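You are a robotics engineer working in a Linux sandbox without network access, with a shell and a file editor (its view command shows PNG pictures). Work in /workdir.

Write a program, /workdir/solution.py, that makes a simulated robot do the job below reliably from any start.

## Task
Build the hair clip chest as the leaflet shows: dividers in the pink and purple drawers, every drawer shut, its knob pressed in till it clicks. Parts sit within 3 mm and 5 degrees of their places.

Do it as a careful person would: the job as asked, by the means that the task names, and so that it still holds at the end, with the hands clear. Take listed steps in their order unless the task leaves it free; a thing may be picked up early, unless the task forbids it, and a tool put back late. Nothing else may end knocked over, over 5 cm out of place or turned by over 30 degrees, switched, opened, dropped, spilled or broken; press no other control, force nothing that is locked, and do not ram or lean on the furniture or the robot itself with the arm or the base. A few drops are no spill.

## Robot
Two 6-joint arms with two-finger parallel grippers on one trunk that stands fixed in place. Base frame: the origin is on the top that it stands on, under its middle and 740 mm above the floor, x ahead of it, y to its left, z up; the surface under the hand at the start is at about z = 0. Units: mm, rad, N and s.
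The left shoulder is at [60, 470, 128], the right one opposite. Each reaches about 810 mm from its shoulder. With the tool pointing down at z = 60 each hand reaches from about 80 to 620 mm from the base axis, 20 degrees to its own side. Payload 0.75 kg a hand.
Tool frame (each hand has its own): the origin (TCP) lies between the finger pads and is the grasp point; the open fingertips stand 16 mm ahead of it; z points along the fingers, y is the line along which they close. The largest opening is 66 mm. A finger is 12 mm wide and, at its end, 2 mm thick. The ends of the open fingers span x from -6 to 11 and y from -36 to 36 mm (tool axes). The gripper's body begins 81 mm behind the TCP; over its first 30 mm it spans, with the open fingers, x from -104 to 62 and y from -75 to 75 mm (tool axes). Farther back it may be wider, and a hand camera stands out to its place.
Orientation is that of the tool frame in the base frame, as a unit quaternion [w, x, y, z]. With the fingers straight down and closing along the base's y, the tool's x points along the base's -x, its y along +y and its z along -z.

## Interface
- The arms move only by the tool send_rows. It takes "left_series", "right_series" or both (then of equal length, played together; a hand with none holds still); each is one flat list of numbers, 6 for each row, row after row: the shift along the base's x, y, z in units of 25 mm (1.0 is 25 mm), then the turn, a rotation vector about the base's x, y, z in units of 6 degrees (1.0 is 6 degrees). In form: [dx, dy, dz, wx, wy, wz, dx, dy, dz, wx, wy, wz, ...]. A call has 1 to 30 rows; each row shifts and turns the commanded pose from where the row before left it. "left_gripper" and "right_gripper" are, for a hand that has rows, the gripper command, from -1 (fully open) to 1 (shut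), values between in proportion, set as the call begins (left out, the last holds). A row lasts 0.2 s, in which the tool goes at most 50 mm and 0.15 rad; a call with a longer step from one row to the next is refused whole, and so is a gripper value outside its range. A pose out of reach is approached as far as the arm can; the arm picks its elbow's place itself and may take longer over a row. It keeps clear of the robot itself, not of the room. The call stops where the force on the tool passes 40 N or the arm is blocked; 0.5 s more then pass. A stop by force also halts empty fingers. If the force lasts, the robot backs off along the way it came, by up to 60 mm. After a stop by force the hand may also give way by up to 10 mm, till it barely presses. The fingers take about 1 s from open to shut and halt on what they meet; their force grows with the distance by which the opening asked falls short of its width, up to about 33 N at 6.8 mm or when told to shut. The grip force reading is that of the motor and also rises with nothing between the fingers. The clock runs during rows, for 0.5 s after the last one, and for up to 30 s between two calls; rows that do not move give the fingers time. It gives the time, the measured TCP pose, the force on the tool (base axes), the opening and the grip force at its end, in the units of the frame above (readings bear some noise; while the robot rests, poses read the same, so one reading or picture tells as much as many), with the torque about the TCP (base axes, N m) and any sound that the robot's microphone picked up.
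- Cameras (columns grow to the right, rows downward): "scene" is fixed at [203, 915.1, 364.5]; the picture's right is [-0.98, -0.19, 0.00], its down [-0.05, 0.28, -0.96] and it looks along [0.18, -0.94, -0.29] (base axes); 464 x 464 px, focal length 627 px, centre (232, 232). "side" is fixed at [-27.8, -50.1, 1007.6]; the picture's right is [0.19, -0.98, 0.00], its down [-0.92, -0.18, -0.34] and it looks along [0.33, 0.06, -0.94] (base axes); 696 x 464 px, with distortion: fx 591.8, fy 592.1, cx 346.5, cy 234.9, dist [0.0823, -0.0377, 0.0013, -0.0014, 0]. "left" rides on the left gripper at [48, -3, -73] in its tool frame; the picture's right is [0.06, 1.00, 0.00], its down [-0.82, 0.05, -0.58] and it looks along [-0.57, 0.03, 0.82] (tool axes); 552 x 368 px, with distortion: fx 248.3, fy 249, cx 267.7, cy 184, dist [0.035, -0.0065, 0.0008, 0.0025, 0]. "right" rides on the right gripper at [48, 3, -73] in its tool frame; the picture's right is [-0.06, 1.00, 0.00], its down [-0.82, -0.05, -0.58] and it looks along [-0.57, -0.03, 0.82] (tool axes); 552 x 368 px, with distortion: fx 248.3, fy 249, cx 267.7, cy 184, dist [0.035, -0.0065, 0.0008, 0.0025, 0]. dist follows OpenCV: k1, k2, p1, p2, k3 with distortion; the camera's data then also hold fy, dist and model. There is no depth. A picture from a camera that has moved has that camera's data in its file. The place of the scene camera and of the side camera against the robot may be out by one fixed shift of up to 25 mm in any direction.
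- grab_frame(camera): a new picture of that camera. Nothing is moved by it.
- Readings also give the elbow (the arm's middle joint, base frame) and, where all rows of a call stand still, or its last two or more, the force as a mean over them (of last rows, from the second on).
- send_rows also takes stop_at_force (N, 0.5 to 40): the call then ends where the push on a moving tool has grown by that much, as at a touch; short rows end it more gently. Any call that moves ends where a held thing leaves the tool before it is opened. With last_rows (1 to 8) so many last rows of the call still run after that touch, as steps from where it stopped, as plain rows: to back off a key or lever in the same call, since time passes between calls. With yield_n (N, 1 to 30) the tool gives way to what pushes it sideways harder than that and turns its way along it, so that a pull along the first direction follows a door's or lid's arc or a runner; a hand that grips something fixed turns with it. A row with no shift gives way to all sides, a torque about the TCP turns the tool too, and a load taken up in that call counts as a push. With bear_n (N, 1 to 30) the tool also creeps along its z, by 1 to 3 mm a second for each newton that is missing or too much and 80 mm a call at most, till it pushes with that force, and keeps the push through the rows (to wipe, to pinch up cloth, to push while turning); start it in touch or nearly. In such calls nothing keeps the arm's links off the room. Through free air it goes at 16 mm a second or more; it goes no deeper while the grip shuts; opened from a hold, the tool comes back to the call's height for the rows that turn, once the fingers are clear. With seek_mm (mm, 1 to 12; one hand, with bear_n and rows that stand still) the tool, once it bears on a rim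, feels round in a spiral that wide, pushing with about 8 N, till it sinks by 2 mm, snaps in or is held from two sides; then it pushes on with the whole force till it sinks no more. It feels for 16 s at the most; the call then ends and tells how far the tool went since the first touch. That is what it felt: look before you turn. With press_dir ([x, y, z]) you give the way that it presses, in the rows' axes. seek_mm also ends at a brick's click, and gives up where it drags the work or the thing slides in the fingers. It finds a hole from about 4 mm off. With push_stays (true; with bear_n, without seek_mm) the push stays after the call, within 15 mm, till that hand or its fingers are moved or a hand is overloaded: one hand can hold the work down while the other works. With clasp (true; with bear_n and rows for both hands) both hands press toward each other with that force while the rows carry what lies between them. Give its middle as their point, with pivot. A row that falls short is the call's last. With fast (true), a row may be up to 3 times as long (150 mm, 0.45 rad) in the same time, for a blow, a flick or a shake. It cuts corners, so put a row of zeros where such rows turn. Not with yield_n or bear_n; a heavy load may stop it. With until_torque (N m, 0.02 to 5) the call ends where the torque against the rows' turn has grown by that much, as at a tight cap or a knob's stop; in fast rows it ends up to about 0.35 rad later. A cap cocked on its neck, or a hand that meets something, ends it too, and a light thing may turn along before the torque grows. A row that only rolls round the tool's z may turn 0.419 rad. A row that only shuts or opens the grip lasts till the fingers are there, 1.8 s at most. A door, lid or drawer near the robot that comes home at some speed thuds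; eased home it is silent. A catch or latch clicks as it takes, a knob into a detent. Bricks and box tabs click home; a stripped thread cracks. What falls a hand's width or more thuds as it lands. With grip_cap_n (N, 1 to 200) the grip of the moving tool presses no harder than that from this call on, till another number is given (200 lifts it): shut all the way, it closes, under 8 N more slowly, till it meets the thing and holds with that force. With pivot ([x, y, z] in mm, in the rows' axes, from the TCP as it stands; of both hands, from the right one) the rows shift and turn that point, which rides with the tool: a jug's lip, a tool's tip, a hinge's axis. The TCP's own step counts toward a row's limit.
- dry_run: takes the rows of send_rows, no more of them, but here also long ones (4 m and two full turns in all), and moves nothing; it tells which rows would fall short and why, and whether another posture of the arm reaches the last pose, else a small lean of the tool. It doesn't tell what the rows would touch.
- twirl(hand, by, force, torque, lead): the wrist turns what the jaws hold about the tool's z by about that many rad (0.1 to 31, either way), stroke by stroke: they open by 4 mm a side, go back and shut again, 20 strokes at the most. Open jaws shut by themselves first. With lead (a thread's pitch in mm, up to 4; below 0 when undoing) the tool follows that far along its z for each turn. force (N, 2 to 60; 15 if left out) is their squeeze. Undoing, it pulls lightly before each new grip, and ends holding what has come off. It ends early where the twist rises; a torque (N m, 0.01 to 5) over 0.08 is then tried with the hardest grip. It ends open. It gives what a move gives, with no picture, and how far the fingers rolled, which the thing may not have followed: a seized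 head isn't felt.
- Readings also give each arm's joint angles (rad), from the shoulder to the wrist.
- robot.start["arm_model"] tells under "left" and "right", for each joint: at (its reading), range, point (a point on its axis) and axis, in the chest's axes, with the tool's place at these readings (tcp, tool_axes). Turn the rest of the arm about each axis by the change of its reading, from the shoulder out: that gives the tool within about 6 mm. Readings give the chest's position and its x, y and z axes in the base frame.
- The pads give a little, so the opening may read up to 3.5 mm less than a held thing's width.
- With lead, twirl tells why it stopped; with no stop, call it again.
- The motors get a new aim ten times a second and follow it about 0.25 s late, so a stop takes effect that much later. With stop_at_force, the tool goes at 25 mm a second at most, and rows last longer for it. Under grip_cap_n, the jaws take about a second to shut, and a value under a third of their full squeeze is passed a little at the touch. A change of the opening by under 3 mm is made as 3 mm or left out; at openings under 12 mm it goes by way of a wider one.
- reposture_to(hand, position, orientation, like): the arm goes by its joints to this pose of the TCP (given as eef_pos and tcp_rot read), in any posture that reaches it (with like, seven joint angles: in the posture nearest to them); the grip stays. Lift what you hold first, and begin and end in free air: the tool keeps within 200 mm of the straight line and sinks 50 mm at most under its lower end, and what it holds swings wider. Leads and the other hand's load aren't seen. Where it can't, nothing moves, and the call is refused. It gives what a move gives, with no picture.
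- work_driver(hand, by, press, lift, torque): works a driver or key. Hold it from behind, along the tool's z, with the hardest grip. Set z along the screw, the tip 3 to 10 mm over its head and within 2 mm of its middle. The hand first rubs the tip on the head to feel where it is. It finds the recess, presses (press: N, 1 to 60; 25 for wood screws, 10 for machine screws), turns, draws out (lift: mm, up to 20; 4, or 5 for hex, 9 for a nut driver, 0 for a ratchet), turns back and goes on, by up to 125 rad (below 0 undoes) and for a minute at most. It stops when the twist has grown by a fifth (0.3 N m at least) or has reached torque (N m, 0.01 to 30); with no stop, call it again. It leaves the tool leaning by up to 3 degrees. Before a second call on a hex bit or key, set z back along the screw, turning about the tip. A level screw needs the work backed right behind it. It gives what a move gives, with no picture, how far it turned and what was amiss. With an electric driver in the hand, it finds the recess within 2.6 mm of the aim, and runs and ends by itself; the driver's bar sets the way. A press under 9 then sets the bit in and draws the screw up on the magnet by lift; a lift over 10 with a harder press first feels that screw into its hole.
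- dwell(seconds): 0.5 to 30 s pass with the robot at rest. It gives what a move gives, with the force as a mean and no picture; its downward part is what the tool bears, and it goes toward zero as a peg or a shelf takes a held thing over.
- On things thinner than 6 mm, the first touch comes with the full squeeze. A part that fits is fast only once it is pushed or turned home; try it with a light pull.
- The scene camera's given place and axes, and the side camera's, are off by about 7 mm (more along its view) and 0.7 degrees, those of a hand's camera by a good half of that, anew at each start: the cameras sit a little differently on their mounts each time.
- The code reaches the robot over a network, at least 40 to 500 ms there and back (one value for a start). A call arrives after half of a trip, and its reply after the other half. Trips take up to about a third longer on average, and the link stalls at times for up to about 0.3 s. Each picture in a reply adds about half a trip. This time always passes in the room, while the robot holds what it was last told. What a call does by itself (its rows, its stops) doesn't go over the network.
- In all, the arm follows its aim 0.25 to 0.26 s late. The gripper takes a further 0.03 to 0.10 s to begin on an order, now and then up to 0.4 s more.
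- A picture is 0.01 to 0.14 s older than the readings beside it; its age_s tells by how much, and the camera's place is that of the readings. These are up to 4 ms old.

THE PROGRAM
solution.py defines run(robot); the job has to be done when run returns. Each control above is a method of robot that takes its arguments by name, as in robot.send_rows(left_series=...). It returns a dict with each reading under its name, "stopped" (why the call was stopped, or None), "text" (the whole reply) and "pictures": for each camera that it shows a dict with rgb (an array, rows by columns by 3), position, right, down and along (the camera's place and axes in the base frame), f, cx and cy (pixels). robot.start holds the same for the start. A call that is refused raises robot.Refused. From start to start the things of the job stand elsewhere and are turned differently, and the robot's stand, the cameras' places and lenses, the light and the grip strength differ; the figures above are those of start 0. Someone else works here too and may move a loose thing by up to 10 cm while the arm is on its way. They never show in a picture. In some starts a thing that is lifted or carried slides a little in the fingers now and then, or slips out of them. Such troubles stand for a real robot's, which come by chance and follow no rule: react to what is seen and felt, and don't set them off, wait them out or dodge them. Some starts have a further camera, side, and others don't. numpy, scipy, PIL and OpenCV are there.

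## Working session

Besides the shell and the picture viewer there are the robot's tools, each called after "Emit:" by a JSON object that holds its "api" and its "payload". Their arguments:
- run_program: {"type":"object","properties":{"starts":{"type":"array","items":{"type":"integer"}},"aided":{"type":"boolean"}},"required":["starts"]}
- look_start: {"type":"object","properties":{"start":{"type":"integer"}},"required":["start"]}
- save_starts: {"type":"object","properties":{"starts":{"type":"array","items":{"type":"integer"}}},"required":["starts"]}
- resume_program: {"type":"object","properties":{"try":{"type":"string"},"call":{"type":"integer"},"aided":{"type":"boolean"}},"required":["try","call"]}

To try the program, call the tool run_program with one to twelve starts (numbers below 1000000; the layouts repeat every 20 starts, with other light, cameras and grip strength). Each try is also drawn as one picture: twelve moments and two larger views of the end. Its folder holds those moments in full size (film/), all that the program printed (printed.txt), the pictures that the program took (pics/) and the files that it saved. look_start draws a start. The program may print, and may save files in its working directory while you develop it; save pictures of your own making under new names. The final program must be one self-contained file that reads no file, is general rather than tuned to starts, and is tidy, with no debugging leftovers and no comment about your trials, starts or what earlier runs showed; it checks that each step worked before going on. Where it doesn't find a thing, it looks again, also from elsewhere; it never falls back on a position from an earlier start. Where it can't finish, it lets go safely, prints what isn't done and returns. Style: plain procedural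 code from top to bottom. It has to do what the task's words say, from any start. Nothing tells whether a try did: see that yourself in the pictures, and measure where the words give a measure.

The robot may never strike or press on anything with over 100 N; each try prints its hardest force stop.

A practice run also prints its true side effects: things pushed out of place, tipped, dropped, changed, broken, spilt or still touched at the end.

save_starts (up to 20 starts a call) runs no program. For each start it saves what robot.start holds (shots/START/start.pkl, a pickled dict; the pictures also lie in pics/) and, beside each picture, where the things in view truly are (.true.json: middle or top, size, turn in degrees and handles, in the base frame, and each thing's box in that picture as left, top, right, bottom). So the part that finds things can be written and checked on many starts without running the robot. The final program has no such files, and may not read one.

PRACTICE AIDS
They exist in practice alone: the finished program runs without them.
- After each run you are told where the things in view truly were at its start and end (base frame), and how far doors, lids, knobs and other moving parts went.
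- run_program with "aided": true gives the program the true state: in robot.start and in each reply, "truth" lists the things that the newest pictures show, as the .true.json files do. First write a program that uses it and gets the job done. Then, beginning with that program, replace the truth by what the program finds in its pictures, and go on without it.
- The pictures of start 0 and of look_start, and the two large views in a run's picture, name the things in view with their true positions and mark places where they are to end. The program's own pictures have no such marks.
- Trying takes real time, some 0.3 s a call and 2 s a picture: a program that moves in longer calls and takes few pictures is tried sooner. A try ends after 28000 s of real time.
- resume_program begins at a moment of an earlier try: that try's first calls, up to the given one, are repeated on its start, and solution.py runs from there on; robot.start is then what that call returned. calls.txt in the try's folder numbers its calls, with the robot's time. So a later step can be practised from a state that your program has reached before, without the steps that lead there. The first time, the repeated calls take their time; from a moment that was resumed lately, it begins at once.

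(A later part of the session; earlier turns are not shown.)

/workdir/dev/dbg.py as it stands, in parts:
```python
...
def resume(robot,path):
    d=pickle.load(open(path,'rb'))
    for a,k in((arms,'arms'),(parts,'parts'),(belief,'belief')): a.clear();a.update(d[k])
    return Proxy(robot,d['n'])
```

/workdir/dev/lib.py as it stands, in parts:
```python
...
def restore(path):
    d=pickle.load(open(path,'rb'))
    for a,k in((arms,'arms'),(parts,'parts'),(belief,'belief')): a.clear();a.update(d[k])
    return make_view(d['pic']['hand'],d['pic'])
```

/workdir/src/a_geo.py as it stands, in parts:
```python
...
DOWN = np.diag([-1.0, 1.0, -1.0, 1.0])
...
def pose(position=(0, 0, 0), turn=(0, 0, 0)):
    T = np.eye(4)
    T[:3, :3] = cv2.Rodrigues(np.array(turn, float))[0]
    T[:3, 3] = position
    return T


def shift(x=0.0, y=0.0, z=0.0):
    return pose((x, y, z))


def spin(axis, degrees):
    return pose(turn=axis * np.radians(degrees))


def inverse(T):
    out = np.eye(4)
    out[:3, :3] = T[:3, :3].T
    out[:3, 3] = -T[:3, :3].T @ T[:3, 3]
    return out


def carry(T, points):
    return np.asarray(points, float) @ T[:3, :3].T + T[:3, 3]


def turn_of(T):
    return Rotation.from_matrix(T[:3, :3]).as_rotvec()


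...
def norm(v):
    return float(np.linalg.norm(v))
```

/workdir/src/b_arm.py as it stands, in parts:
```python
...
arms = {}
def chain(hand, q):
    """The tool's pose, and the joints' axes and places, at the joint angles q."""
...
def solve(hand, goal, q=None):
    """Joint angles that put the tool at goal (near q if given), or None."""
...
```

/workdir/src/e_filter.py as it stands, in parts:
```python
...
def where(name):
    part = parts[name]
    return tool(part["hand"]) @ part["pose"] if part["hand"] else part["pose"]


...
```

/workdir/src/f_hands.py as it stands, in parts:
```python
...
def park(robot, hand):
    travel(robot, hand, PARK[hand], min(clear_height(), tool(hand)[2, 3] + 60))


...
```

```bash
cd /workdir && cat src/e_filter.py src/f_hands.py
```

```text
# ---------------------------------------------------------------- the filter
# Per arm it keeps 24 numbers: joint offsets, flex under weight, a local joint error, the camera's mount.
# Per part it keeps a pose: in the base frame, or in the tool's axes while a hand holds the part.

parts = {}
belief = {}
GOOD_FIT = dict(base=0.5, tier=0.5, top=0.55, purple=0.55, green=0.55, pink=0.55, divider=0.45, knob=0.45)


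def sigmas(along, turn):
    """A covariance from standard deviations along the axes (mm) and about them (degrees)."""
    return np.diag(np.r_[along * np.ones(3), np.radians(turn) * np.ones(3)] ** 2)


def set_up_filter(start):
    belief["P"] = np.zeros((48, 48))
    for k, (hand, arm) in enumerate(arms.items()):
        picture = start["pictures"][hand]
        balance_colours(hand, picture)
        arm["slot"] = 24 * k
        block = np.diag(np.r_[[0.04] * 6, [0.0, 0.002, 0.003, 0.02, 0.02, 0.0], [LOCAL_ERROR] * 6, np.zeros(6)] ** 2)
        block[18:, 18:] = find_mount(hand, picture, start)
        belief["P"][24 * k:24 * k + 24, 24 * k:24 * k + 24] = block


def put(name, T, spread, kind=None, hand=None):
    """Enters a part, or sets its pose anew."""
    if name not in parts:
        parts[name] = dict(kind=kind, slot=len(belief["P"]), built=False)
        belief["P"] = np.pad(belief["P"], (0, 6))
    part, P = parts[name], belief["P"]
    own = slice(part["slot"], part["slot"] + 6)
    P[own], P[:, own] = 0, 0
    P[own, own] = spread
    part.update(pose=T, hand=hand)


def loosen(names, spread):
    """Allows that the parts have moved as one, by spread in the axes of the first."""
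    G = np.zeros((len(belief["P"]), 6))
    for name in names:
        G[parts[name]["slot"]:parts[name]["slot"] + 6] = adjoint(inverse(where(name)) @ where(names[0]))
    belief["P"] += G @ spread @ G.T


def attach(name, carrier, place, spread):
    """Sets a part down at a place in the axes of another, and counts it to the chest."""
    put(name, where(carrier) @ place, spread)
    P, A = belief["P"], adjoint(inverse(place))
    own, other = (slice(parts[n]["slot"], parts[n]["slot"] + 6) for n in (name, carrier))
    P[own] = A @ P[other]
    P[:, own] = P[:, other] @ A.T
    P[own, own] += spread
    parts[name]["built"] = True


def respin(name, degrees):
    """Counts a symmetric part as turned about its own z."""
    part, P, A = parts[name], belief["P"], adjoint(spin(Z, -degrees))
    own = slice(part["slot"], part["slot"] + 6)
    P[own] = A @ P[own]
    P[:, own] = P[:, own] @ A.T
    part["pose"] = part["pose"] @ spin(Z, degrees)


def where(name):
    part = parts[name]
    return tool(part["hand"]) @ part["pose"] if part["hand"] else part["pose"]


def camera(hand):
    return tool(hand) @ arms[hand]["mount"]


def arm_rows(hand, T, with_mount):
    """How the filter's numbers move a frame at T that rides on the hand, in that frame's axes."""
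    arm = arms[hand]
    at, J = jacobian(hand, true_joints(hand))
    J = adjoint(inverse(T) @ at) @ J
    G = np.zeros((6, len(belief["P"])))
    G[:, arm["slot"]:arm["slot"] + 18] = np.c_[J, J * weight_torque(hand, arm["q"]), J]
    if with_mount:
        G[:, arm["slot"] + 18:arm["slot"] + 24] = adjoint(inverse(T) @ at @ arm["mount"])
    return G


def expect(hand, name):
    """The part's pose in the camera's axes, and how the filter's numbers move it."""
    part, T = parts[name], where(name)
    G = -arm_rows(hand, T, True)
    G[:, part["slot"]:part["slot"] + 6] = np.eye(6)
    if part["hand"]:
        G += arm_rows(part["hand"], T, False)
    return inverse(camera(hand)) @ T, G


def absorb(hand, name, fit):
    """Corrects the filter by a fit of the part in the hand's picture."""
    P, A = belief["P"], fit["rows"]
    noise = np.eye(6) + A @ sigmas(0.08, 0.06) @ A.T
    done = np.zeros(len(P))
    for _ in range(3):
        T, G = expect(hand, name)
        H = A @ G
        gain = np.linalg.solve(H @ P @ H.T + noise, H @ P).T
        step = gain @ (fit["miss"] - A @ step_to(fit["pose"], T) + H @ done) - done
        done += step
        for arm in arms.values():
            own = step[arm["slot"]:arm["slot"] + 24]
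            arm.update(offset=arm["offset"] + own[:6], flex=arm["flex"] + own[6:12], local=arm["local"] + own[12:18],
                       mount=nudge(arm["mount"], own[18:]))
        for part in parts.values():
            part["pose"] = nudge(part["pose"], step[part["slot"]:part["slot"] + 6])
    P -= gain @ H @ P
    belief["P"] = (P + P.T) / 2


def surprise(hand, name, fit, extra=0):
    """The squared distance, in standard deviations, between a fit and what the filter expected."""
    T, G = expect(hand, name)
    A = fit["rows"]
    miss = fit["miss"] - A @ step_to(fit["pose"], T)
    return miss @ np.linalg.solve(np.eye(6) + A @ (G @ belief["P"] @ G.T + sigmas(0.12, 0.1) + extra) @ A.T, miss)


def age_arms():
    """Forgets the local joint errors as the arms move on."""
    P = belief["P"]
    for hand, arm in arms.items():
        own, kept = slice(arm["slot"] + 12, arm["slot"] + 18), local_share(hand, arm["q"])
        P[own] *= kept
        P[:, own] *= kept
        P[own, own] += np.eye(6) * (1 - kept ** 2) * LOCAL_ERROR ** 2
        arm.update(local=arm["local"] * kept, looked=arm["q"])


def look(robot, hand):
    picture = robot.grab_frame(camera=hand)["pictures"][hand]
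    age_arms()
    return make_view(hand, picture)


def blockers_of(hand, name, T):
    """The other known parts that may hide a part at T from the hand's camera, in the camera's axes."""
    to_camera = inverse(camera(hand))
    found = [("rack", T)] if parts[name].get("racked") else []
    for other, part in parts.items():
        if other != name and not part.get("lost"):
            place = to_camera @ where(other)
            share = np.clip(place[:3, 3] @ T[:3, 3] / (T[:3, 3] @ T[:3, 3]), 0, 1)
            if norm(place[:3, 3] - share * T[:3, 3]) < 160:
                found.append((part["kind"], place))
    return found


def measure(view, name, extra=0):
    """Fits a known part where the filter expects it, give or take extra. Returns the fit, or None."""
    hand = view["hand"]
    T, G = expect(hand, name)
    spread = 2 * G @ belief["P"] @ G.T + sigmas(0.3, 0.3) + extra
    return fit_part(view, parts[name]["kind"], T, spread, blockers_of(hand, name, T))


def level(slack):
    """The spread of a thing that slides and turns on the table."""
    return sigmas(np.array([slack, slack, 0.0]), np.array([0.0, 0.0, 0.6 * slack]))


def chest():
    return [name for name in parts if parts[name]["built"]]


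def slip(name, slack):
    """The spread of a held part that slides and turns between the pads."""
    A = adjoint(inverse(parts[name]["pose"]) @ pose(PAD))
    return A @ sigmas(np.array([0.6, 0.1, 0.6]) * slack, np.array([0.6, 2.0, 0.3]) * slack) @ A.T


def sight(view, name, slacks=(0, 3, 9)):
    """Measures a part and corrects the filter, allowing that it moved if it must have. Tells whether it showed."""
    hand, part = view["hand"], parts[name]
    play = (lambda slack: slip(name, slack)) if part["hand"] else level
    own = sigmas(0.35, 0.3)
    best, merit = None, GOOD_FIT[part["kind"]]
    for slack in slacks:
        fit = measure(view, name, play(slack))
        note(view, name, slack, fit)
        if fit and fit["support"] > 8 and surprise(hand, name, fit, own + play(slack + 1)) < 30:
            doubt = 0.12 * (surprise(hand, name, fit, own) > 30)
            if fit["quality"] - doubt > merit:
                best, merit = fit, fit["quality"] - doubt
        if merit > GOOD_FIT[part["kind"]] + 0.1:
            break
    if best and surprise(hand, name, best) > 22:
        slack = next((slack for slack in (0, 1, 2, 4, 8) if surprise(hand, name, best, own + play(slack)) < 15), 16)
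        loosen([name], own)
        loosen([name] + [other for other in chest() if other != name and part["built"]], play(2 * slack))
        log('    moved', name, slack)
    if best:
        absorb(hand, name, best)
    return best is not None


# ---------------------------------------------------------------- finding parts

def guesses(view, kind, height, count):
    """Poses, standing at the height, where the picture has the part's colour and outline."""
    rng, form = np.random.default_rng(0), shape(kind)
    tint = colour_mask(view, COLOUR[kind])
    rows, columns = np.nonzero(tint > 0.7)
    if len(rows) < 20:
        return []
    eye, pick = camera(view["hand"]), rng.integers(len(rows), size=12000)
    low, high = (shape("tier")["low"] + PLINTH * Z, shape("tier")["high"] + PLINTH * Z) if kind == "base" else (form["low"], form["high"])
    low, high = (low, high * (1, 1, 0) + 8 * Z) if kind == "top" else (low, high)
    d = rays(view, np.c_[columns[pick], rows[pick]]) @ eye[:3, :3].T
    spots = eye[:3, 3] + d * ((height + (low[2] + high[2]) / 2 - eye[2, 3]) / np.minimum(d[:, 2], -1e-3))[:, None]
    spots = spots[(spots[:, 0] > 40) & (spots[:, 0] < 560) & (np.abs(spots[:, 1]) < 560), :2]
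    if not len(spots):
        return []
    yaws = rng.uniform(0, np.pi, len(spots))
    ring = np.array([(x, y) for x in (-1, -0.5, 0, 0.5, 1) for y in (-1, -0.5, 0, 0.5, 1) if max(abs(x), abs(y)) == 1])
    soft = blur(np.where(view["free"], tint, 0.4), 1.0 if kind in ("divider", "knob") else 2.0)

    def tint_at(flat, z):
        x = spots[:, :1] + np.outer(np.cos(yaws), flat[:, 0]) - np.outer(np.sin(yaws), flat[:, 1])
        y = spots[:, 1:] + np.outer(np.sin(yaws), flat[:, 0]) + np.outer(np.cos(yaws), flat[:, 1])
        points = carry(inverse(eye), np.stack([x, y, 0 * x + height + z], -1))
        return np.where(in_view(view, points), sample(soft, project(view, points)), 0.4)

    within, around = ring * np.maximum(high[:2] - 4, 0), ring * (high[:2] + 6)
    score = (tint_at(within, high[2]) + tint_at(within, (low[2] + high[2]) / 2)).mean(1) / 2
    score -= np.minimum(tint_at(around, high[2]), tint_at(around, low[2])).mean(1)
    found = []
    while len(found) < count and score.max() > 0.25:
        k = score.argmax()
        found.append(shift(*spots[k], height) @ spin(Z, np.degrees(yaws[k])))
        close = np.linalg.norm(spots - spots[k], axis=1) < max(12, 0.6 * high[:2].min())
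        score[close & ((np.abs(np.sin(yaws - yaws[k])) < 0.5) | (kind == "knob"))] = -1
    return found


# ---------------------------------------------------------------- taking and placing

PARK = dict(left=shift(250, 290, 230) @ DOWN, right=shift(270, -270, 230) @ DOWN)


def grasps(point, turns, leans):
    """Tool poses in a part's axes with the pads at the point, each with a cost for its lean."""
    return [(shift(*point) @ spin(Z, turn) @ spin(Y, -lean) @ DOWN @ pose(-PAD), abs(lean) / 100)
            for turn in turns for lean in leans]


def easiest(hand, options, *places):
    """The grasp that strains the arm least with the part at and just above these places, and its cost."""
    costs = [cost + strain(hand, *[shift(z=rise) @ T @ G for T in places for rise in (0, 45)]) for G, cost in options]
    return options[int(np.argmin(costs))][0], min(costs)


def choose_grasp(hand, name, options, flips, *places):
    """The easiest grasp of a part that is to go to the places, if need be from another of its like sides."""
    choices = [easiest(hand, options, where(name) @ spin(Z, flip), *places) + (flip,) for flip in flips]
    G, cost, flip = min(choices, key=lambda choice: choice[1])
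    if cost == np.inf:
        raise Trouble(name + " is out of reach")
    respin(name, flip)
    return G


def clear_height():
    """A height of the TCP at which a hand passes over all the parts."""
    return max(where(name)[2, 3] + shape(parts[name]["kind"])["high"][2] for name in parts if not parts[name]["hand"]) + 65


def park(robot, hand):
    travel(robot, hand, PARK[hand], min(clear_height(), tool(hand)[2, 3] + 60))


def take_hold(hand, name, G):
    """Enters a part as held: the pads centre it and square it, and leave the rest as it stood."""
    G = nudge(G, step_to(G, inverse(where(name)) @ tool(hand)) * (1, 0, 1, 0, 1, 0))
    A = adjoint(G @ pose(PAD))
    put(name, inverse(G), A @ sigmas(np.array([1.0, 0.5, 1.0]), np.array([2.0, 2.0, 1.5])) @ A.T, hand=hand)
    parts[name]["racked"] = False


def pick(robot, hand, name, G, opening, width):
    """Looks at the part from above and from close by, grips it and checks the grip."""
    set_grip(robot, hand, 66)
    travel(robot, hand, shift(z=65) @ where(name) @ G, clear_height())
    if not sight(look(robot, hand), name):
        raise Trouble(name + " is not where it was")
    if opening < 66:
        set_grip(robot, hand, opening)
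    move(robot, hand, shift(z=26) @ where(name) @ G, pace=12)
    if not sight(look(robot, hand), name):
        raise Trouble(name + " is not where it was")
    goal = where(name) @ G
    move(robot, hand, shift(z=20) @ goal, goal, pace=7)
    settle(robot, hand, goal, 0.9, PAD)
    log('  pick miss', step_to(tool(hand), goal) * [1, 1, 1, 57, 57, 57])
    set_grip(robot, hand, 0)
    log('  width', arms[hand]["width"])
    if not width - 3.8 < arms[hand]["width"] < width + 1.5:
        raise Trouble("the grip on " + name + " failed")
    take_hold(hand, name, G)


def holding(name, place):
    """The tool pose that has the held part at the place."""
    return place @ inverse(parts[name]["pose"])


def offset(name, place, point=(0, 0, 0)):
    """How far a point of the part is from where the place has it, in the place's axes."""
    return carry(inverse(place) @ where(name), point) - point


def sight_all(robot, hand, *names):
    view = look(robot, hand)
    return [sight(view, name) for name in names]


def work_in(robot, hand, name, at, way, others, point=(0, 0, 0), gap=2.5, push=5.5):
    """Lines the held part up before the mouth of its seat and pushes it a little way in.

    at() is its pose at the mouth and way the direction that leads in, in its own axes. Where it catches, it is
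    drawn back and tried a little to the side.
    """
    sides = [axis for axis in (X, Y, Z) if abs(axis @ way) < 0.5]
    for a, b in ((0, 0), (0, 0), (1, 0), (-1, 0), (0, 1), (0, -1), (1, 1), (-1, -1), (1, -1), (-1, 1), (2, 0), (-2, 0), (0, 2), (0, -2)):
        aside = 0.7 * (a * sides[0] + b * sides[1])
        sight_all(robot, hand, *others, name)
        before, inside_ = (holding(name, at() @ pose(aside + depth * way)) for depth in (-gap, push))
        settle(robot, hand, before, 0.45, carry(parts[name]["pose"], point))
        log('  before', offset(name, at(), point), turn_of(inverse(at()) @ where(name)) * 57.3)
        press(robot, hand, before, inside_)
        log('  pressed', offset(name, at(), point))
        if offset(name, at(), point) @ way > 2.2:
            return
        press(robot, hand, inside_, before, holding(name, at() @ pose(aside - (gap + 1.5) * way)), pace=3)
    raise Trouble(name + " does not go in")
```

```bash
cd /workdir && cat src/g_steps.py dev/x2.py dev/dbg.py dev/mk.sh dev/lib.py
```

```text
# ---------------------------------------------------------------- the steps of the leaflet

def corners(name):
    form = shape(parts[name]["kind"])
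    return carry(where(name), [(x, y, 0) for x in (form["low"][0], form["high"][0]) for y in (form["low"][1], form["high"][1])])


def place_base(robot):
    """Slides the base to where both arms reach it, with its front toward the robot."""
    start = where("base")
    others = np.vstack([corners(name) for name in parts if name != "base"])[:, 1]
    right, left = others[others < start[1, 3]].max(initial=-200), others[others > start[1, 3]].min(initial=200)
    y = min(max(0, right + 115), left - 113)
    spot = shift(285, y, start[2, 3]) @ spin(Z, -90 + 0.36 * min(y, 0))
    lane = (left + right) / 2
    options = grasps((0, 0, PLINTH + STOREY - 16), (90, -90), (0, 15, -15, 25, -25))
    hand = min(arms, key=lambda hand: easiest(hand, options, start, spot)[1])
    G = easiest(hand, options, start, spot)[0]
    pick(robot, hand, "base", G, 34, 6)
    start = where("base")
    turn = np.degrees(solve(hand, holding("base", spot))[5] - true_joints(hand)[5]) * -jacobian(hand, true_joints(hand))[1][5, 5]
    turn += wrap(heading(spot) - heading(start) - turn)
    middle = (start[0, 3] + spot[0, 3]) / 2
    places = [shift(middle, lane, start[2, 3] + 6) @ spin(Z, heading(start) + turn * f) for f in (0, 1 / 3, 2 / 3, 1)]
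    places = [start, shift(z=6) @ start] + places + [shift(z=6) @ spot]
    press(robot, hand, *[holding("base", T) for T in places], pace=12)
    beyond = pose(np.clip(spot[:3, 3] - where("base")[:3, 3], -15, 15) * (1, 1, 0)) @ places[-1]
    press(robot, hand, holding("base", places[-1]), holding("base", beyond), pace=5)
    press(robot, hand, holding("base", beyond), shift(z=start[2, 3] - where("base")[2, 3]) @ tool(hand), pace=5)
    log('  base', offset("base", spot), turn)
    put("base", shift(*where("base")[:2, 3], start[2, 3]) @ spin(Z, heading(where("base"))), level(3) + sigmas(1, 0.3))
    parts["base"]["built"] = True
    set_grip(robot, hand, 40)
    move(robot, hand, shift(z=70) @ tool(hand))
    set_grip(robot, hand, 66)
    if not sight(look(robot, hand), "base"):
        raise Trouble("the base is not where it was put")
    park(robot, hand)


def drawer_place(storey, side):
    """A shut drawer's pose in the axes of its storey."""
    return shift(31.5 * side, -2.0, 3.5 + PLINTH * (storey == "base"))


def put_drawer(robot, name, storey, side):
    hand, rear = "right", (0, 47, 10)

    def at(out, up=0.0, across=0.0):
        return where(storey) @ drawer_place(storey, side) @ shift(across, -out, up)

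    G = easiest(hand, grasps((0, -34, 18), (90,), (0, 10, -10, 20)), where(name), at(110), at(30))[0]
    pick(robot, hand, name, G, 66, 56)
    travel(robot, hand, holding(name, at(115, 20)), max(clear_height() - 30, 110))
    view = look(robot, hand)
    sight(view, name), sight(view, storey)
    move(robot, hand, holding(name, at(105, 3)), holding(name, at(99, 2.5)), pace=8)
    work_in(robot, hand, name, lambda: at(95, 2.5), Y, [storey], rear)
    press(robot, hand, *[holding(name, at(out, up)) for out, up in ((90, 2.5), (80, 2), (30, 2), (28, -0.5))], pace=5)
    log('  slid', offset(name, at(28), rear), turn_of(inverse(at(0)) @ where(name)) * 57.3)
    out = -offset(name, at(0))[1]
    set_grip(robot, hand, 66)
    attach(name, storey, drawer_place(storey, side) @ shift(y=-out), sigmas(np.array([0.4, 2, 0.3]), 0.4))
    view = look(robot, hand)
    sight(view, storey), sight(view, name)
    tip = shift(0, -47, 17) @ spin(Z, 90) @ spin(Y, -25) @ DOWN @ shift(2.3, 0, -15.5)
    move(robot, hand, shift(z=30) @ tool(hand), at(out + 12, 32) @ tip, at(out + 8) @ tip, pace=10)
    set_grip(robot, hand, 24)
    press(robot, hand, at(out + 8) @ tip, at(8) @ tip, at(-2) @ tip, at(-2) @ tip, pace=4)
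    log('  home', step_to(at(0) @ tip, tool(hand)))
    attach(name, storey, drawer_place(storey, side), sigmas(np.array([0.4, 1, 0.3]), 0.3))
    move(robot, hand, at(15) @ tip, at(15, 60) @ tip @ spin(Y, 25), pace=12)
    set_grip(robot, hand, 66)
    view = look(robot, hand)
    sight(view, storey), sight(view, name)
    log('  end', offset(name, at(0)), turn_of(inverse(at(0)) @ where(name)) * 57.3)


def viewpoint(hand, target, bearing, dip, distance):
    """The tool pose whose camera looks at the target from that bearing, dip (degrees) and distance."""
    T = spin(Z, bearing) @ spin(Y, dip - 55) @ DOWN
    eye = T @ arms[hand]["mount"]
    return pose(target - distance * eye[:3, 2] - eye[:3, 3]) @ T


def put_divider(robot, name, drawer, storey):
    hand = "left"

    def at(z):
        return where(drawer) @ shift(0, SLOT_Y, z)

    G = choose_grasp(hand, name, grasps((0, 0, 25), (90,), (0, 10, 20, 30)), (0, 180), at(12))
    pick(robot, hand, name, G, 62, 49)
    move(robot, hand, shift(z=25) @ tool(hand), pace=5)
    travel(robot, hand, holding(name, at(52)), clear_height())
    sight_all(robot, hand, storey, drawer, name)
    move(robot, hand, holding(name, at(38)), pace=5)
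    work_in(robot, hand, name, lambda: at(DRAWER_HEIGHT), -Z, [storey, drawer], push=4.5)
    work_in(robot, hand, name, lambda: at(26), -Z, [drawer])
    press(robot, hand, *[holding(name, at(z)) for z in (20.5, 16.5)])
    log('  in', offset(name, at(0)))
    set_grip(robot, hand, 62)
    attach(name, drawer, shift(0, SLOT_Y, 3), sigmas(0.7, 1))
    move(robot, hand, shift(z=15) @ tool(hand), pace=8)
    sight_all(robot, hand, storey, drawer, name)
    log('  end', offset(name, where(drawer)), turn_of(inverse(at(0)) @ where(name)) * 57.3)


def put_on(robot, name, storey):
    hand, kind = "left", parts[name]["kind"]
    seat = shift(z=STOREY + PLINTH * (storey == "base"))

    def at(z):
        return where(storey) @ seat @ shift(z=z)

    if kind == "tier":
        G = choose_grasp(hand, name, grasps((0, 0, STOREY - 14), (90,), (0, 10, 20, 30)), (0,), at(0))
    else:
        G = choose_grasp(hand, name, grasps((0, 0, 30), (180,), (-20, -30)), (0, 180), at(0))
    pick(robot, hand, name, G, 30, 6 if kind == "tier" else 12)
    move(robot, hand, shift(z=25) @ tool(hand), pace=6)
    above = holding(name, at(25) @ shift(x=-70))
    travel(robot, hand, above, max(above[2, 3], 125))
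    sight_all(robot, hand, name, storey)
    move(robot, hand, holding(name, at(22)), holding(name, at(10)), pace=6)
    work_in(robot, hand, name, lambda: at(6), -Z, [])
    press(robot, hand, *[holding(name, at(z)) for z in (0.5, -10)], pace=3)
    log('  home', offset(name, at(0)), turn_of(inverse(at(0)) @ where(name)) * 57.3)
    press(robot, hand, *[holding(name, at(z)) for z in (-10, -1)], pace=4)
    set_grip(robot, hand, 30)
    attach(name, storey, seat, sigmas(0.5, 0.4))
    move(robot, hand, shift(z=50) @ tool(hand), pace=10)
    set_grip(robot, hand, 66)
    sight_all(robot, hand, name)
    log('  end', offset(name, at(0)), turn_of(inverse(at(0)) @ where(name)) * 57.3)


def put_knob(robot, name, drawer):
    hand = "left"

    def at(out):
        return where(drawer) @ shift(0, -47 - out, HOLE_HEIGHT) @ spin(X, 90) @ spin(Z, -90)

    G = choose_grasp(hand, name, grasps((0, 0, 16), (0,), (45,)), range(0, 360, 45))
    pick(robot, hand, name, G, 30, 15)
    move(robot, hand, shift(z=25) @ tool(hand), pace=5)
    sight_all(robot, hand, name)
    travel(robot, hand, holding(name, at(45)), 150)
    sight_all(robot, hand, name, drawer)
    move(robot, hand, holding(name, at(5)), pace=6)
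    work_in(robot, hand, name, lambda: at(0), -Z, [drawer])
    for depth in range(5, 30, 4):
        reply = press(robot, hand, *[holding(name, at(-out)) for out in (depth, depth + 4)])
        log('  push', depth + 4, offset(name, at(0)), reply["left_ft_force"])
        if "click" in reply["text"] or offset(name, at(0))[2] < -14:
            log(reply["text"])
            break
    sight_all(robot, hand, name, drawer)
    log('  seated', offset(name, at(0)))
    press(robot, hand, *[holding(name, at(-out)) for out in (depth + 4, 6)])
    set_grip(robot, hand, 30)
    attach(name, drawer, inverse(where(drawer)) @ at(-6), sigmas(1, 1))
    move(robot, hand, tool(hand) @ shift(z=-60), pace=10)
    sight_all(robot, hand, drawer, name)
    log('  end', offset(name, at(0)))
RESUME=('017_start0','v4')
def stand_by(robot,storey):
    z=where(storey)[2,3]+STOREY+PLINTH*(storey=='base')
    travel(robot,'right',viewpoint('right',np.r_[where(storey)[:2,3],z],55,22,285),clear_height())
def run(robot):
    if RESUME:
        robot=resume(robot,'/workdir/runs/%s/cp_%s.pk'%RESUME)
    else:
        robot=Proxy(robot);s=robot.start;reset(s);from_truth(s)
        for k,d in enumerate([(0,-40),(35,-40),(35,0),(35,40)]): put('knob%d'%(k+3),shift(*d)@where('knob1'),sigmas(np.array([7,7,.5]),np.array([.2,.2,2])),'knob')
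        for n in parts: parts[n]['racked']=parts[n]['kind'] in('knob','divider')
        for h in('right','left'): take_command(robot,h,PARK[h])
        for h,n in(('left','tier1'),('right','purple1')):
            v=look(robot,h);sight(v,n)
    if RESUME and RESUME[1]=='d2': park(robot,'right')
    def ribs():
        for b in (0,90):
            travel(robot,'left',viewpoint('left',carry(where('purple1'),(0,3,26)),-b,75,125),120);sight(look(robot,'left'),'purple1')
    steps=[('base',lambda:place_base(robot)),
     ('d1',lambda:put_drawer(robot,'purple1','base',-1)),('d2',lambda:(put_drawer(robot,'purple2','base',1),park(robot,'right'))),
     ('v1',lambda:put_divider(robot,'divider1','purple1','base')),('v2',lambda:put_divider(robot,'divider2','purple2','base')),
     ('t1',lambda:(put_on(robot,'tier1','base'),park(robot,'left'))),
     ('d3',lambda:put_drawer(robot,'green1','tier1',-1)),('d4',lambda:(put_drawer(robot,'green2','tier1',1),park(robot,'right'))),
     ('t2',lambda:(put_on(robot,'tier2','tier1'),park(robot,'left'))),
     ('d5',lambda:put_drawer(robot,'pink1','tier2',-1)),('d6',lambda:(put_drawer(robot,'pink2','tier2',1),park(robot,'right'))),
     ('v3',lambda:put_divider(robot,'divider3','pink1','tier2')),('v4',lambda:put_divider(robot,'divider4','pink2','tier2')),
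     ('top',lambda:put_on(robot,'top','tier2')),
     ('k1',lambda:put_knob(robot,'knob1','green1'))]
    names=[n for n,f in steps]
    for n,f in steps[names.index(RESUME[1])+1 if RESUME else 0:names.index(UNTIL)+1]:
        f();checkpoint(robot,n)
UNTIL='k1'
import pickle,time,sys
np.set_printoptions(precision=2,suppress=True,linewidth=200)
def bright(a):
    a=a.astype(float); return np.clip(255*(a/np.percentile(a,99.5))**0.8,0,255).astype(np.uint8)
def draw(view,fits,k=1.5,mask=True):
    im=cv2.resize(bright(view['rgb'][:,:,::-1]),None,fx=k,fy=k,interpolation=cv2.INTER_CUBIC)
    if mask:
        for c in cv2.findContours((~view['free']).astype(np.uint8),cv2.RETR_LIST,cv2.CHAIN_APPROX_SIMPLE)[0]: cv2.polylines(im,[(c*k).astype(np.int32)],True,(255,255,0))
    for f in fits:
        if not f: continue
        for u,m in zip(f['pixels'],f['matched']): cv2.circle(im,tuple(np.round(((u+.5)*k-.5)*8).astype(int)),8,(0,255,0) if m>.4 else (0,0,255),-1,cv2.LINE_AA,3)
        cv2.putText(im,'%s %.2f'%(f['kind'],f['quality']),tuple((f['pixels'].mean(0)*k-(30,0)).astype(int)),0,.45,(255,0,0),1,cv2.LINE_AA)
    return im
def sheet(ims,cols=2,path='/workdir/v/a.jpg'):
    ims=list(ims)+[ims[0]*0]*(-len(ims)%cols);cv2.imwrite(path,np.vstack([np.hstack(ims[i:i+cols]) for i in range(0,len(ims),cols)]))
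def kind_of(n):
    for k in('base','tier','top','divider','purple','green','pink','knob'):
        if k in n: return k
def truth_pose(t): return shift(t['centre'][0],t['centre'][1],t['foot_top_z'][0])@spin(Z,t['yaw'])
def reset(s):
    arms.clear();parts.clear();belief.clear();set_up_arms(s);set_up_filter(s)

LOGF=[]
def log(*a):
    if not LOGF: LOGF.append(open('out.txt','w'))
    print(*a,file=LOGF[0],flush=True)
def snap(view,fits,name):
    cv2.imwrite(name+'.jpg',draw(view,fits))
def keep(view,name):
    pickle.dump(dict(pic={k:view[k] for k in('rgb','f','fy','cx','cy','dist','hand')},arms=arms,parts=parts,belief=belief),open(name+'.pkl','wb'))
def see_all(robot,h,name,kinds=('base','tier','purple','green','pink')):
    v=look(robot,h);F=[];msg=''
    share=lambda n:in_view(v,carry(expect(h,n)[0],shape(parts[n]['kind'])['edges'][:,:3])).mean()
    for n in sorted(parts,key=lambda n:-share(n)):
        T=expect(h,n)[0]
        if share(n)<.35 or T[2,3]>380 or parts[n]['kind'] not in kinds: continue
        f=measure(v,n);F.append(f)
        if f:
            msg+=' %s %.2f (%.1f)'%(n,f['quality'],norm(carry(f['pose'],(0,0,20))-carry(T,(0,0,20))))
            if f['quality']>.6: absorb(h,n,f)
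    log(name,h,msg);snap(v,F,name);keep(v,name);return v
def from_truth(s):
    c={}
    for t in sorted(s['truth'],key=lambda t:(round(t['centre'][0]/60),t['centre'][1])):
        k=kind_of(t['name']);c[k]=c.get(k,0)+1
        put(k+('' if k in('base','top') else str(c[k])),truth_pose(t),sigmas(np.array([7,7,.5]),np.array([.2,.2,2])),k)
NOTE=dict(view=None,fits={},n=0,save=True)
def note(view,name,slack,fit):
    if view is not NOTE['view']:
        NOTE.update(view=view,fits={},n=getattr(NOTE.get('robot'),'n',NOTE['n']+1))
        if NOTE['save']: keep(view,'%04d'%NOTE['n'])
    NOTE['fits'][name]=fit
    h=view['hand']
    log('    [%d %s] %s s%g'%(NOTE['n'],h[0],name,slack),'none' if not fit else 'q%.2f n%d chi%.0f'%(fit['quality'],fit['support'],surprise(h,name,fit)),step_to(expect(h,name)[0],fit['pose'])*[1,1,1,57,57,57] if fit else '')
    if NOTE['save']: cv2.imwrite('%04d.jpg'%NOTE['n'],draw(view,NOTE['fits'].values()))
class Proxy:
    def __init__(s,r,n=0): s.r=r;s.n=n;s.start=r.start;s.Refused=r.Refused;NOTE['robot']=s;s.last=r.start;s.t=0
    def __getattr__(s,k):
        def f(**a):
            s.n+=1;x=getattr(s.r,k)(**a);s.last=x;s.t=x.get('t',s.t)
            if x.get('truth'): s.truth=x['truth']
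            if x['stopped']: log('  STOP',s.n,x['stopped'])
            for l in x['text'].split('\n'):
                if 'sound' in l or 'click' in l or 'thud' in l or 'short' in l: log('  TEXT',s.n,l)
            return x
        return f
def checkpoint(robot,tag):
    log('== %s at call %d t=%.0f cpu=%.0f'%(tag,robot.n,robot.t,time.process_time()))
    pickle.dump(dict(arms=arms,parts=parts,belief=belief,n=robot.n),open('cp_%s.pk'%tag,'wb'))
def resume(robot,path):
    d=pickle.load(open(path,'rb'))
    for a,k in((arms,'arms'),(parts,'parts'),(belief,'belief')): a.clear();a.update(d[k])
    return Proxy(robot,d['n'])
#!/bin/bash
cd /workdir; cat src/[a-y]_*.py dev/dbg.py dev/$1.py > solution.py; python3 -m py_compile solution.py
import glob
for _f in sorted(glob.glob('/workdir/src/[a-y]_*.py'))+['/workdir/dev/dbg.py']: exec(compile(open(_f).read(),_f,'exec'))
def restore(path):
    d=pickle.load(open(path,'rb'))
    for a,k in((arms,'arms'),(parts,'parts'),(belief,'belief')): a.clear();a.update(d[k])
    return make_view(d['pic']['hand'],d['pic'])
```

```bash
cd /workdir && python3 dev/brief.py 018 top | head -60; ls runs/018_start0 | head -100; cat dev/show.py dev/zoom.py dev/brief.py
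```

```text
 [409] knob1:.85
 [412] knob1:.62
 pick miss [-0.09 0.02 -0.37 0.07 -0.08 -0.51]
 width 13.6
 [418] knob1:.50 knob1/3:.64!17
 TEXT 420 left hand out of reach, approached as far as the arm can: row 3 (row 3: the arm would meet the robot's body; short by 11.0 mm and 0.0 rad)
 [421] knob1:.43 knob1/3:.40 knob1/9:.59!1281
 moved knob1 16
 [421] green1:.89
 [423] green1:.82 knob1:.45 knob1/3:.48!26 knob1/9:.54!83
 moved knob1 0
 before [-32.95 -3.58 13.59] [ 0.59 -13.24 -3.31]
 pressed [-31.16 -3.47 6.09]
 [431] green1:.92 knob1:.39 knob1/3:.44!44 knob1/9:.39!581
 before [-35.67 -1.91 11.75] [ 0.98 -11.97 -3.07]
 pressed [-34.92 -1.34 5.02]
 [439] green1:.58 green1/3:- green1/9:- knob1:.43 knob1/3:.51!19 knob1/9:.51!24
 TEXT 441 left hand out of reach, approached as far as the arm can: row 3 (row 3: the arm would meet the robot's body; short by 6.0 mm and 0.035 rad)
 TEXT 442 left hand out of reach, approached as far as the arm can: row 3 (row 3: the arm would meet the robot's body; short by 6.0 mm and 0.035 rad)
 TEXT 443 left hand out of reach, approached as far as the arm can: row 5 (row 5: the arm would meet the robot's body; short by 6.0 mm and 0.035 rad)
 TEXT 444 left hand out of reach, approached as far as the arm can: row 5 (row 5: the arm would meet the robot's body; short by 9.0 mm and 0.052 rad)
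 before [-39.19 -3.95 15.17] [ 0.37 -15.68 -7.1 ]
 pressed [-35.51 -4.91 8.42]
 [447] green1:.89 knob1:.39 knob1/3:.44!102 knob1/9:.49!139
 TEXT 449 left hand out of reach, approached as far as the arm can: row 5 (row 5: the arm would meet the robot's body; short by 4.0 mm and 0.035 rad)
 TEXT 450 left hand out of reach, approached as far as the arm can: row 5 (row 5: the arm would meet the robot's body; short by 6.0 mm and 0.052 rad)
 TEXT 451 left hand out of reach, approached as far as the arm can: row 6 (row 6: the arm would meet the robot's body; short by 8.0 mm and 0.087 rad)
 TEXT 452 left hand out of reach, approached as far as the arm can: row 9 (row 9: the arm would meet the robot's body; short by 3.0 mm and 0.035 rad)
 before [-27.38 -31.47 24.82] [ -5.06 -24.81 -26.11]
 pressed [-23.82 -29.61 19.84]
 [455] green1:.93 knob1:.52 knob1/3:.62
 TEXT 457 left hand out of reach, approached as far as the arm can: row 12 (row 12: the arm would meet the robot's body; short by 5.0 mm and 0.052 rad)
 TEXT 458 left hand out of reach, approached as far as the arm can: row 13 (row 13: the arm would meet the robot's body; short by 4.0 mm and 0.052 rad)
 TEXT 459 left hand out of reach, approached as far as the arm can: row 15 (row 15: the arm would meet the robot's body; short by 6.0 mm and 0.087 rad)
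 TEXT 460 left hand out of reach, approached as far as the arm can: row 6 (row 6: joint 5 at its end (1 is at the shoulder); short by 3.0 mm and 0.07 rad)
 before [ -27.99 -105.42 39.33] [-28.52 -48.83 -68.16]
 pressed [ -28.26 -103.43 33.86]
 [463] green1:- green1/3:- green1/9:- knob1:.53 knob1/3:.54!20 knob1/9:.61!87
 TEXT 464 left hand out of reach, approached as far as the arm can: row 1 (row 1: joint 5 at its end (1 is at the shoulder); short by 7.0 mm and 0.122 rad)
 TEXT 466 left hand out of reach, approached as far as the arm can: row 1 (row 1: joint 5 at its end (1 is at the shoulder); short by 8.0 mm and 0.14 rad)
 TEXT 468 left hand out of reach, approached as far as the arm can: row 1 (row 1: joint 5 at its end (1 is at the shoulder); short by 8.0 mm and 0.14 rad)
 TEXT 470 left hand out of reach, approached as far as the arm can: row 1 (row 1: joint 5 at its end (1 is at the shoulder); short by 8.0 mm and 0.14 rad)
 TEXT 472 left hand out of reach, approached as far as the arm can: row 1 (row 1: joint 5 at its end (1 is at the shoulder); short by 8.0 mm and 0.14 rad)
 before [-46.51 -93.5 39.82] [-23.52 -52.45 -65.32]
 pressed [-51.65 -90.74 34.77]
 [476] green1:- green1/3:- green1/9:- knob1:.47 knob1/3:.56!16
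 TEXT 477 left hand out of reach, approached as far as the arm can: row 1 (row 1: joint 5 at its end (1 is at the shoulder); short by 8.0 mm and 0.122 rad)
 TEXT 479 left hand out of reach, approached as far as the arm can: row 1 (row 1: joint 5 at its end (1 is at the shoulder); short by 9.0 mm and 0.14 rad)
 TEXT 481 left hand out of reach, approached as far as the arm can: row 1 (row 1: joint 5 at its end (1 is at the shoulder); short by 9.0 mm and 0.14 rad)
 TEXT 483 left hand out of reach, approached as far as the arm can: row 1 (row 1: joint 5 at its end (1 is at the shoulder); short by 10.0 mm and 0.14 rad)
 TEXT 485 left hand out of reach, approached as far as the arm can: row 1 (row 1: joint 5 at its end (1 is at the shoulder); short by 11.0 mm and 0.14 rad)
 before [-73.62 -77.94 40.81] [-17.21 -55.49 -60.22]
 pressed [-77.09 -75.78 36.71]
 [489] green1:- green1/3:- green1/9:- knob1:.63
 TEXT 490 left hand out of reach, approached as far as the arm can: row 1 (row 1: joint 5 at its end (1 is at the shoulder); short by 11.0 mm and 0.14 rad)
 TEXT 492 left hand out of reach, approached as far as the arm can: row 1 (row 1: joint 5 at its end (1 is at the shoulder); short by 12.0 mm and 0.14 rad)
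 TEXT 494 left hand out of reach, approached as far as the arm can: row 1 (row 1: joint 5 at its end (1 is at the shoulder); short by 13.0 mm and 0.14 rad)
 TEXT 496 left hand out of reach, approached as far as the arm can: row 1 (row 1: joint 5 at its end (1 is at the shoulder); short by 13.0 mm and 0.14 rad)
 TEXT 497 left hand out of reach, approached as far as the arm can: row 1 (row 1: joint 5 at its end (1 is at the shoulder); short by 12.0 mm and 0.122 rad)
 before [-90.46 -68.04 43.98] [-13.12 -57.31 -56.75]
0358.jpg
0358.pkl
0361.jpg
0361.pkl
0368.jpg
0368.pkl
0370.jpg
0370.pkl
0377.jpg
0377.pkl
0385.jpg
0385.pkl
0393.jpg
0393.pkl
0405.jpg
0405.pkl
0409.jpg
0409.pkl
0412.jpg
0412.pkl
0418.jpg
0418.pkl
0421.jpg
0421.pkl
0423.jpg
0423.pkl
0431.jpg
0431.pkl
0439.jpg
0439.pkl
0447.jpg
0447.pkl
0455.jpg
0455.pkl
0463.jpg
0463.pkl
0476.jpg
0476.pkl
0489.jpg
0489.pkl
0500.jpg
0500.pkl
0510.jpg
0510.pkl
0523.jpg
0523.pkl
0535.jpg
0535.pkl
0546.jpg
0546.pkl
0554.jpg
0554.pkl
calls.txt
cp_top.pk
film
film.png
out.txt
pics
printed.txt
solution.py
import sys,glob,cv2,numpy as np
d=glob.glob('/workdir/runs/%s*'%sys.argv[1])[0]
ims=[cv2.resize(cv2.imread('%s/%04d.jpg'%(d,int(n))),None,fx=.8,fy=.8,interpolation=cv2.INTER_AREA) for n in sys.argv[2:]]
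for im,n in zip(ims,sys.argv[2:]): cv2.putText(im,n,(5,435),0,.6,(255,255,255),2)
ims+=[ims[0]*0]*(len(ims)%2)
cv2.imwrite('/workdir/v/a.jpg',np.vstack([np.hstack(ims[i:i+2]) for i in range(0,len(ims),2)]))
import sys,glob,cv2,numpy as np
d=glob.glob('/workdir/runs/%s*'%sys.argv[1])[0]
x0,y0,x1,y1,k,cols=[float(v) for v in sys.argv[2].split(',')]
ims=[cv2.resize(cv2.imread('%s/%04d.jpg'%(d,int(n)))[int(y0*1.5):int(y1*1.5),int(x0*1.5):int(x1*1.5)],None,fx=k/1.5,fy=k/1.5,interpolation=cv2.INTER_CUBIC) for n in sys.argv[3:]]
for im,n in zip(ims,sys.argv[3:]): cv2.putText(im,n,(5,20),0,.6,(255,255,255),2)
cols=int(cols);ims+=[ims[0]*0]*(-len(ims)%cols)
cv2.imwrite('/workdir/v/a.jpg',np.vstack([np.hstack(ims[i:i+cols]) for i in range(0,len(ims),cols)]))
import sys,re,glob
d=glob.glob('/workdir/runs/%s*'%sys.argv[1])[0]
on=len(sys.argv)<3;line=''
for l in open(d+'/out.txt'):
    l=l.rstrip()
    if not on: on=l.startswith('== '+sys.argv[2]);continue
    m=re.match(r'\s+\[(\d+) (.)\] (\w+) s(\d+) (none|q([\d.]+) n(\d+) chi(\d+))',l)
    if m:
        t=' %s%s:%s'%(m[3],'' if m[4]=='0' else '/'+m[4],'-' if m[5]=='none' else m[6][1:]+('' if int(m[8])<15 else '!'+m[8]))
        if not line.startswith(' ['+m[1]+']'):
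            if line: print(line)
            line=' ['+m[1]+']'
        line+=t
    else:
        if line: print(line);line=''
        print(re.sub(r' +',' ',l)[:220])
        if len(sys.argv)>3 and l.startswith('== '+sys.argv[3]): break
print(line)Exception ignored on flushing sys.stdout:
BrokenPipeError: [Errno 32] Broken pipe
```

View /workdir/start0/pics/000_side.png

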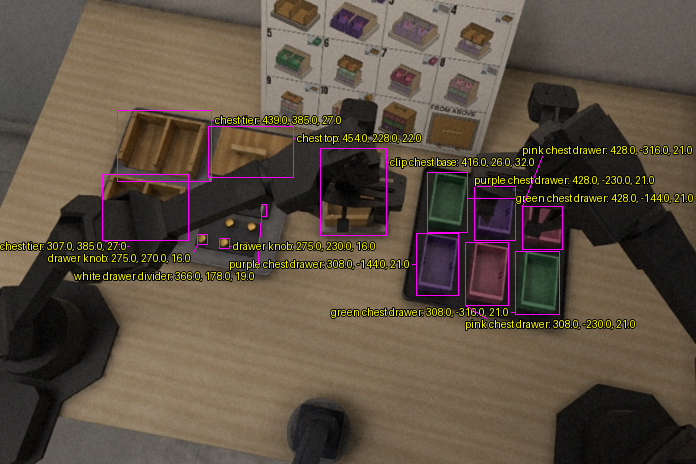

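```bash
cd /workdir && cat > dev/p1.py <<'EOF'
def run(robot):
    robot=resume(robot,'/workdir/runs/018_start0/cp_top.pk')
    park(robot,'left')
    rng=np.random.default_rng(1);out=[]
    last=arms['left']['command']
    while len(out)<220:
        L=rng.uniform(35,70);roll=rng.uniform(-20,50);yaw=rng.uniform(-30,10)
        p=np.array([rng.uniform(170,250),rng.uniform(-110,50),rng.choice([45,85,125])])
        T=pose(p)@spin(Z,yaw)@spin(X,-roll)@spin(Y,L-90)@DOWN@spin(Z,rng.choice([0,180]))
        q=solve('left',T)
        if q is None: continue
        w=carry(T,(0,0,-200))
        if norm(w[:2])>130 and w[1]>0 or norm(w[:2])>170: continue
        mid=shift(y=120)@T
        rows=[]
        for A,B in((last,mid),(mid,T)):
            rows+=list(np.r_[(B[:3,3]-A[:3,3])/25,np.degrees(turn_of(B@inverse(A)))/6])
        try: r=robot.r.dry_run(left_series=[float(v) for v in rows]);t=r['text']
        except robot.Refused as e: t='REF '+str(e)
        out.append((T,q,t))
    pickle.dump(out,open('probe.pk','wb'))
EOF
dev/mk.sh p1; python3 - <<'EOF'
exec(open('/workdir/dev/lib.py').read())
v=restore('/workdir/runs/018_start0/0421.pkl')
print(arms['left']['limits']);print(arms['left']['q']);print(chain('left',arms['left']['q']))
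print(where('base'),where('green1'))
EOF
```

```text
[[-3.05  3.05]
 [-1.82  1.22]
 [ 0.03  3.11]
 [-3.05  3.05]
 [-1.83  2.2 ]
 [-3.05  3.05]]
[ 1.66  0.4   1.65 -0.91  1.34 -1.18]
(array([[  0.64,  -0.02,   0.77, 174.77],
       [ -0.04,  -1.  ,  -0.  ,  34.09],
       [  0.77,  -0.03,  -0.64, 117.42],
       [  0.  ,   0.  ,   0.  ,   1.  ]]), array([[ 0.  ,  0.  , -1.  ],
       [ 1.  , -0.09,  0.  ],
       [ 1.  , -0.09,  0.  ],
       [ 0.08,  0.89,  0.46],
       [ 0.58, -0.41,  0.7 ],
       [-0.77,  0.  ,  0.64]]), array([[ 60.  , 470.  ,  80.  ],
       [ 60.  , 470.  , 128.  ],
       [ 44.71, 300.03, 381.84],
       [ 28.82, 122.81, 290.41],
       [ 20.85,  34.31, 244.69],
       [101.58,  34.2 , 178.  ]]))
[[  0.05   1.     0.   294.54]
 [ -1.     0.05   0.     9.97]
 [  0.    -0.     1.     0.07]
 [  0.     0.     0.     1.  ]] [[  0.04   1.     0.01 291.87]
 [ -1.     0.04   0.    41.52]
 [  0.    -0.01   1.    60.57]
 [  0.     0.     0.     1.  ]]
```

Emit:
{"api": "resume_program", "payload": {"try": "018_start0", "call": 405}}

```text
start 0: the program ran to its end; ended at 772 s after 221 calls; force stops 0; side effects: none; picture: runs/019_start0/film.png
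truly, at the start (base frame, mm): clip chest base middle [416.0, 26.0, 32.0], turned 11.0 degrees; chest tier middle [307.0, 385.0, 27.0], turned -90.0 degrees; chest tier middle [439.0, 385.0, 27.0], turned -90.0 degrees; chest top middle [454.0, 228.0, 22.0], turned -90.0 degrees; purple chest drawer middle [428.0, -230.0, 21.0], turned -90.0 degrees; white drawer divider middle [366.0, 283.0, 19.0], turned 0.0 degrees; purple chest drawer middle [308.0, -144.0, 21.0], turned -90.0 degrees; white drawer divider middle [366.0, 248.0, 19.0], turned 0.0 degrees; green chest drawer middle [308.0, -316.0, 21.0], turned -90.0 degrees; green chest drawer middle [428.0, -144.0, 21.0], turned -90.0 degrees; pink chest drawer middle [308.0, -230.0, 21.0], turned -90.0 degrees; white drawer divider middle [366.0, 213.0, 19.0], turned 0.0 degrees; pink chest drawer middle [428.0, -316.0, 21.0], turned -90.0 degrees; white drawer divider middle [366.0, 178.0, 19.0], turned 0.0 degrees; drawer knob middle [275.0, 270.0, 16.0], turned 90.0 degrees; drawer knob middle [275.0, 230.0, 16.0], turned 90.0 degrees
truly, at the end (base frame, mm): clip chest base middle [296.0, 10.0, 32.0], turned -87.0 degrees; chest tier middle [297.0, 10.0, 80.0], turned -87.0 degrees; chest tier middle [297.0, 10.0, 119.0], turned -88.0 degrees; chest top middle [297.0, 10.0, 153.0], turned -88.0 degrees; purple chest drawer middle [295.0, -21.0, 39.0], turned -87.0 degrees; purple chest drawer middle [292.0, 41.0, 39.0], turned -87.0 degrees; green chest drawer middle [292.0, 41.0, 78.0], turned -87.0 degrees; green chest drawer middle [296.0, -23.0, 78.0], turned -87.0 degrees; pink chest drawer middle [293.0, 41.0, 117.0], turned -88.0 degrees; pink chest drawer middle [295.0, -21.0, 117.0], turned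 -88.0 degrees; drawer knob middle [275.0, 270.0, 16.0], turned 90.0 degrees; drawer knob middle [275.0, 230.0, 16.0], turned 90.0 degrees; drawer knob middle [275.0, 190.0, 16.0], turned 90.0 degrees; drawer knob middle [313.0, 270.0, 16.0], turned 90.0 degrees; drawer knob middle [313.0, 230.0, 16.0], turned 90.0 degrees; drawer knob middle [313.0, 190.0, 16.0], turned 90.0 degrees
```

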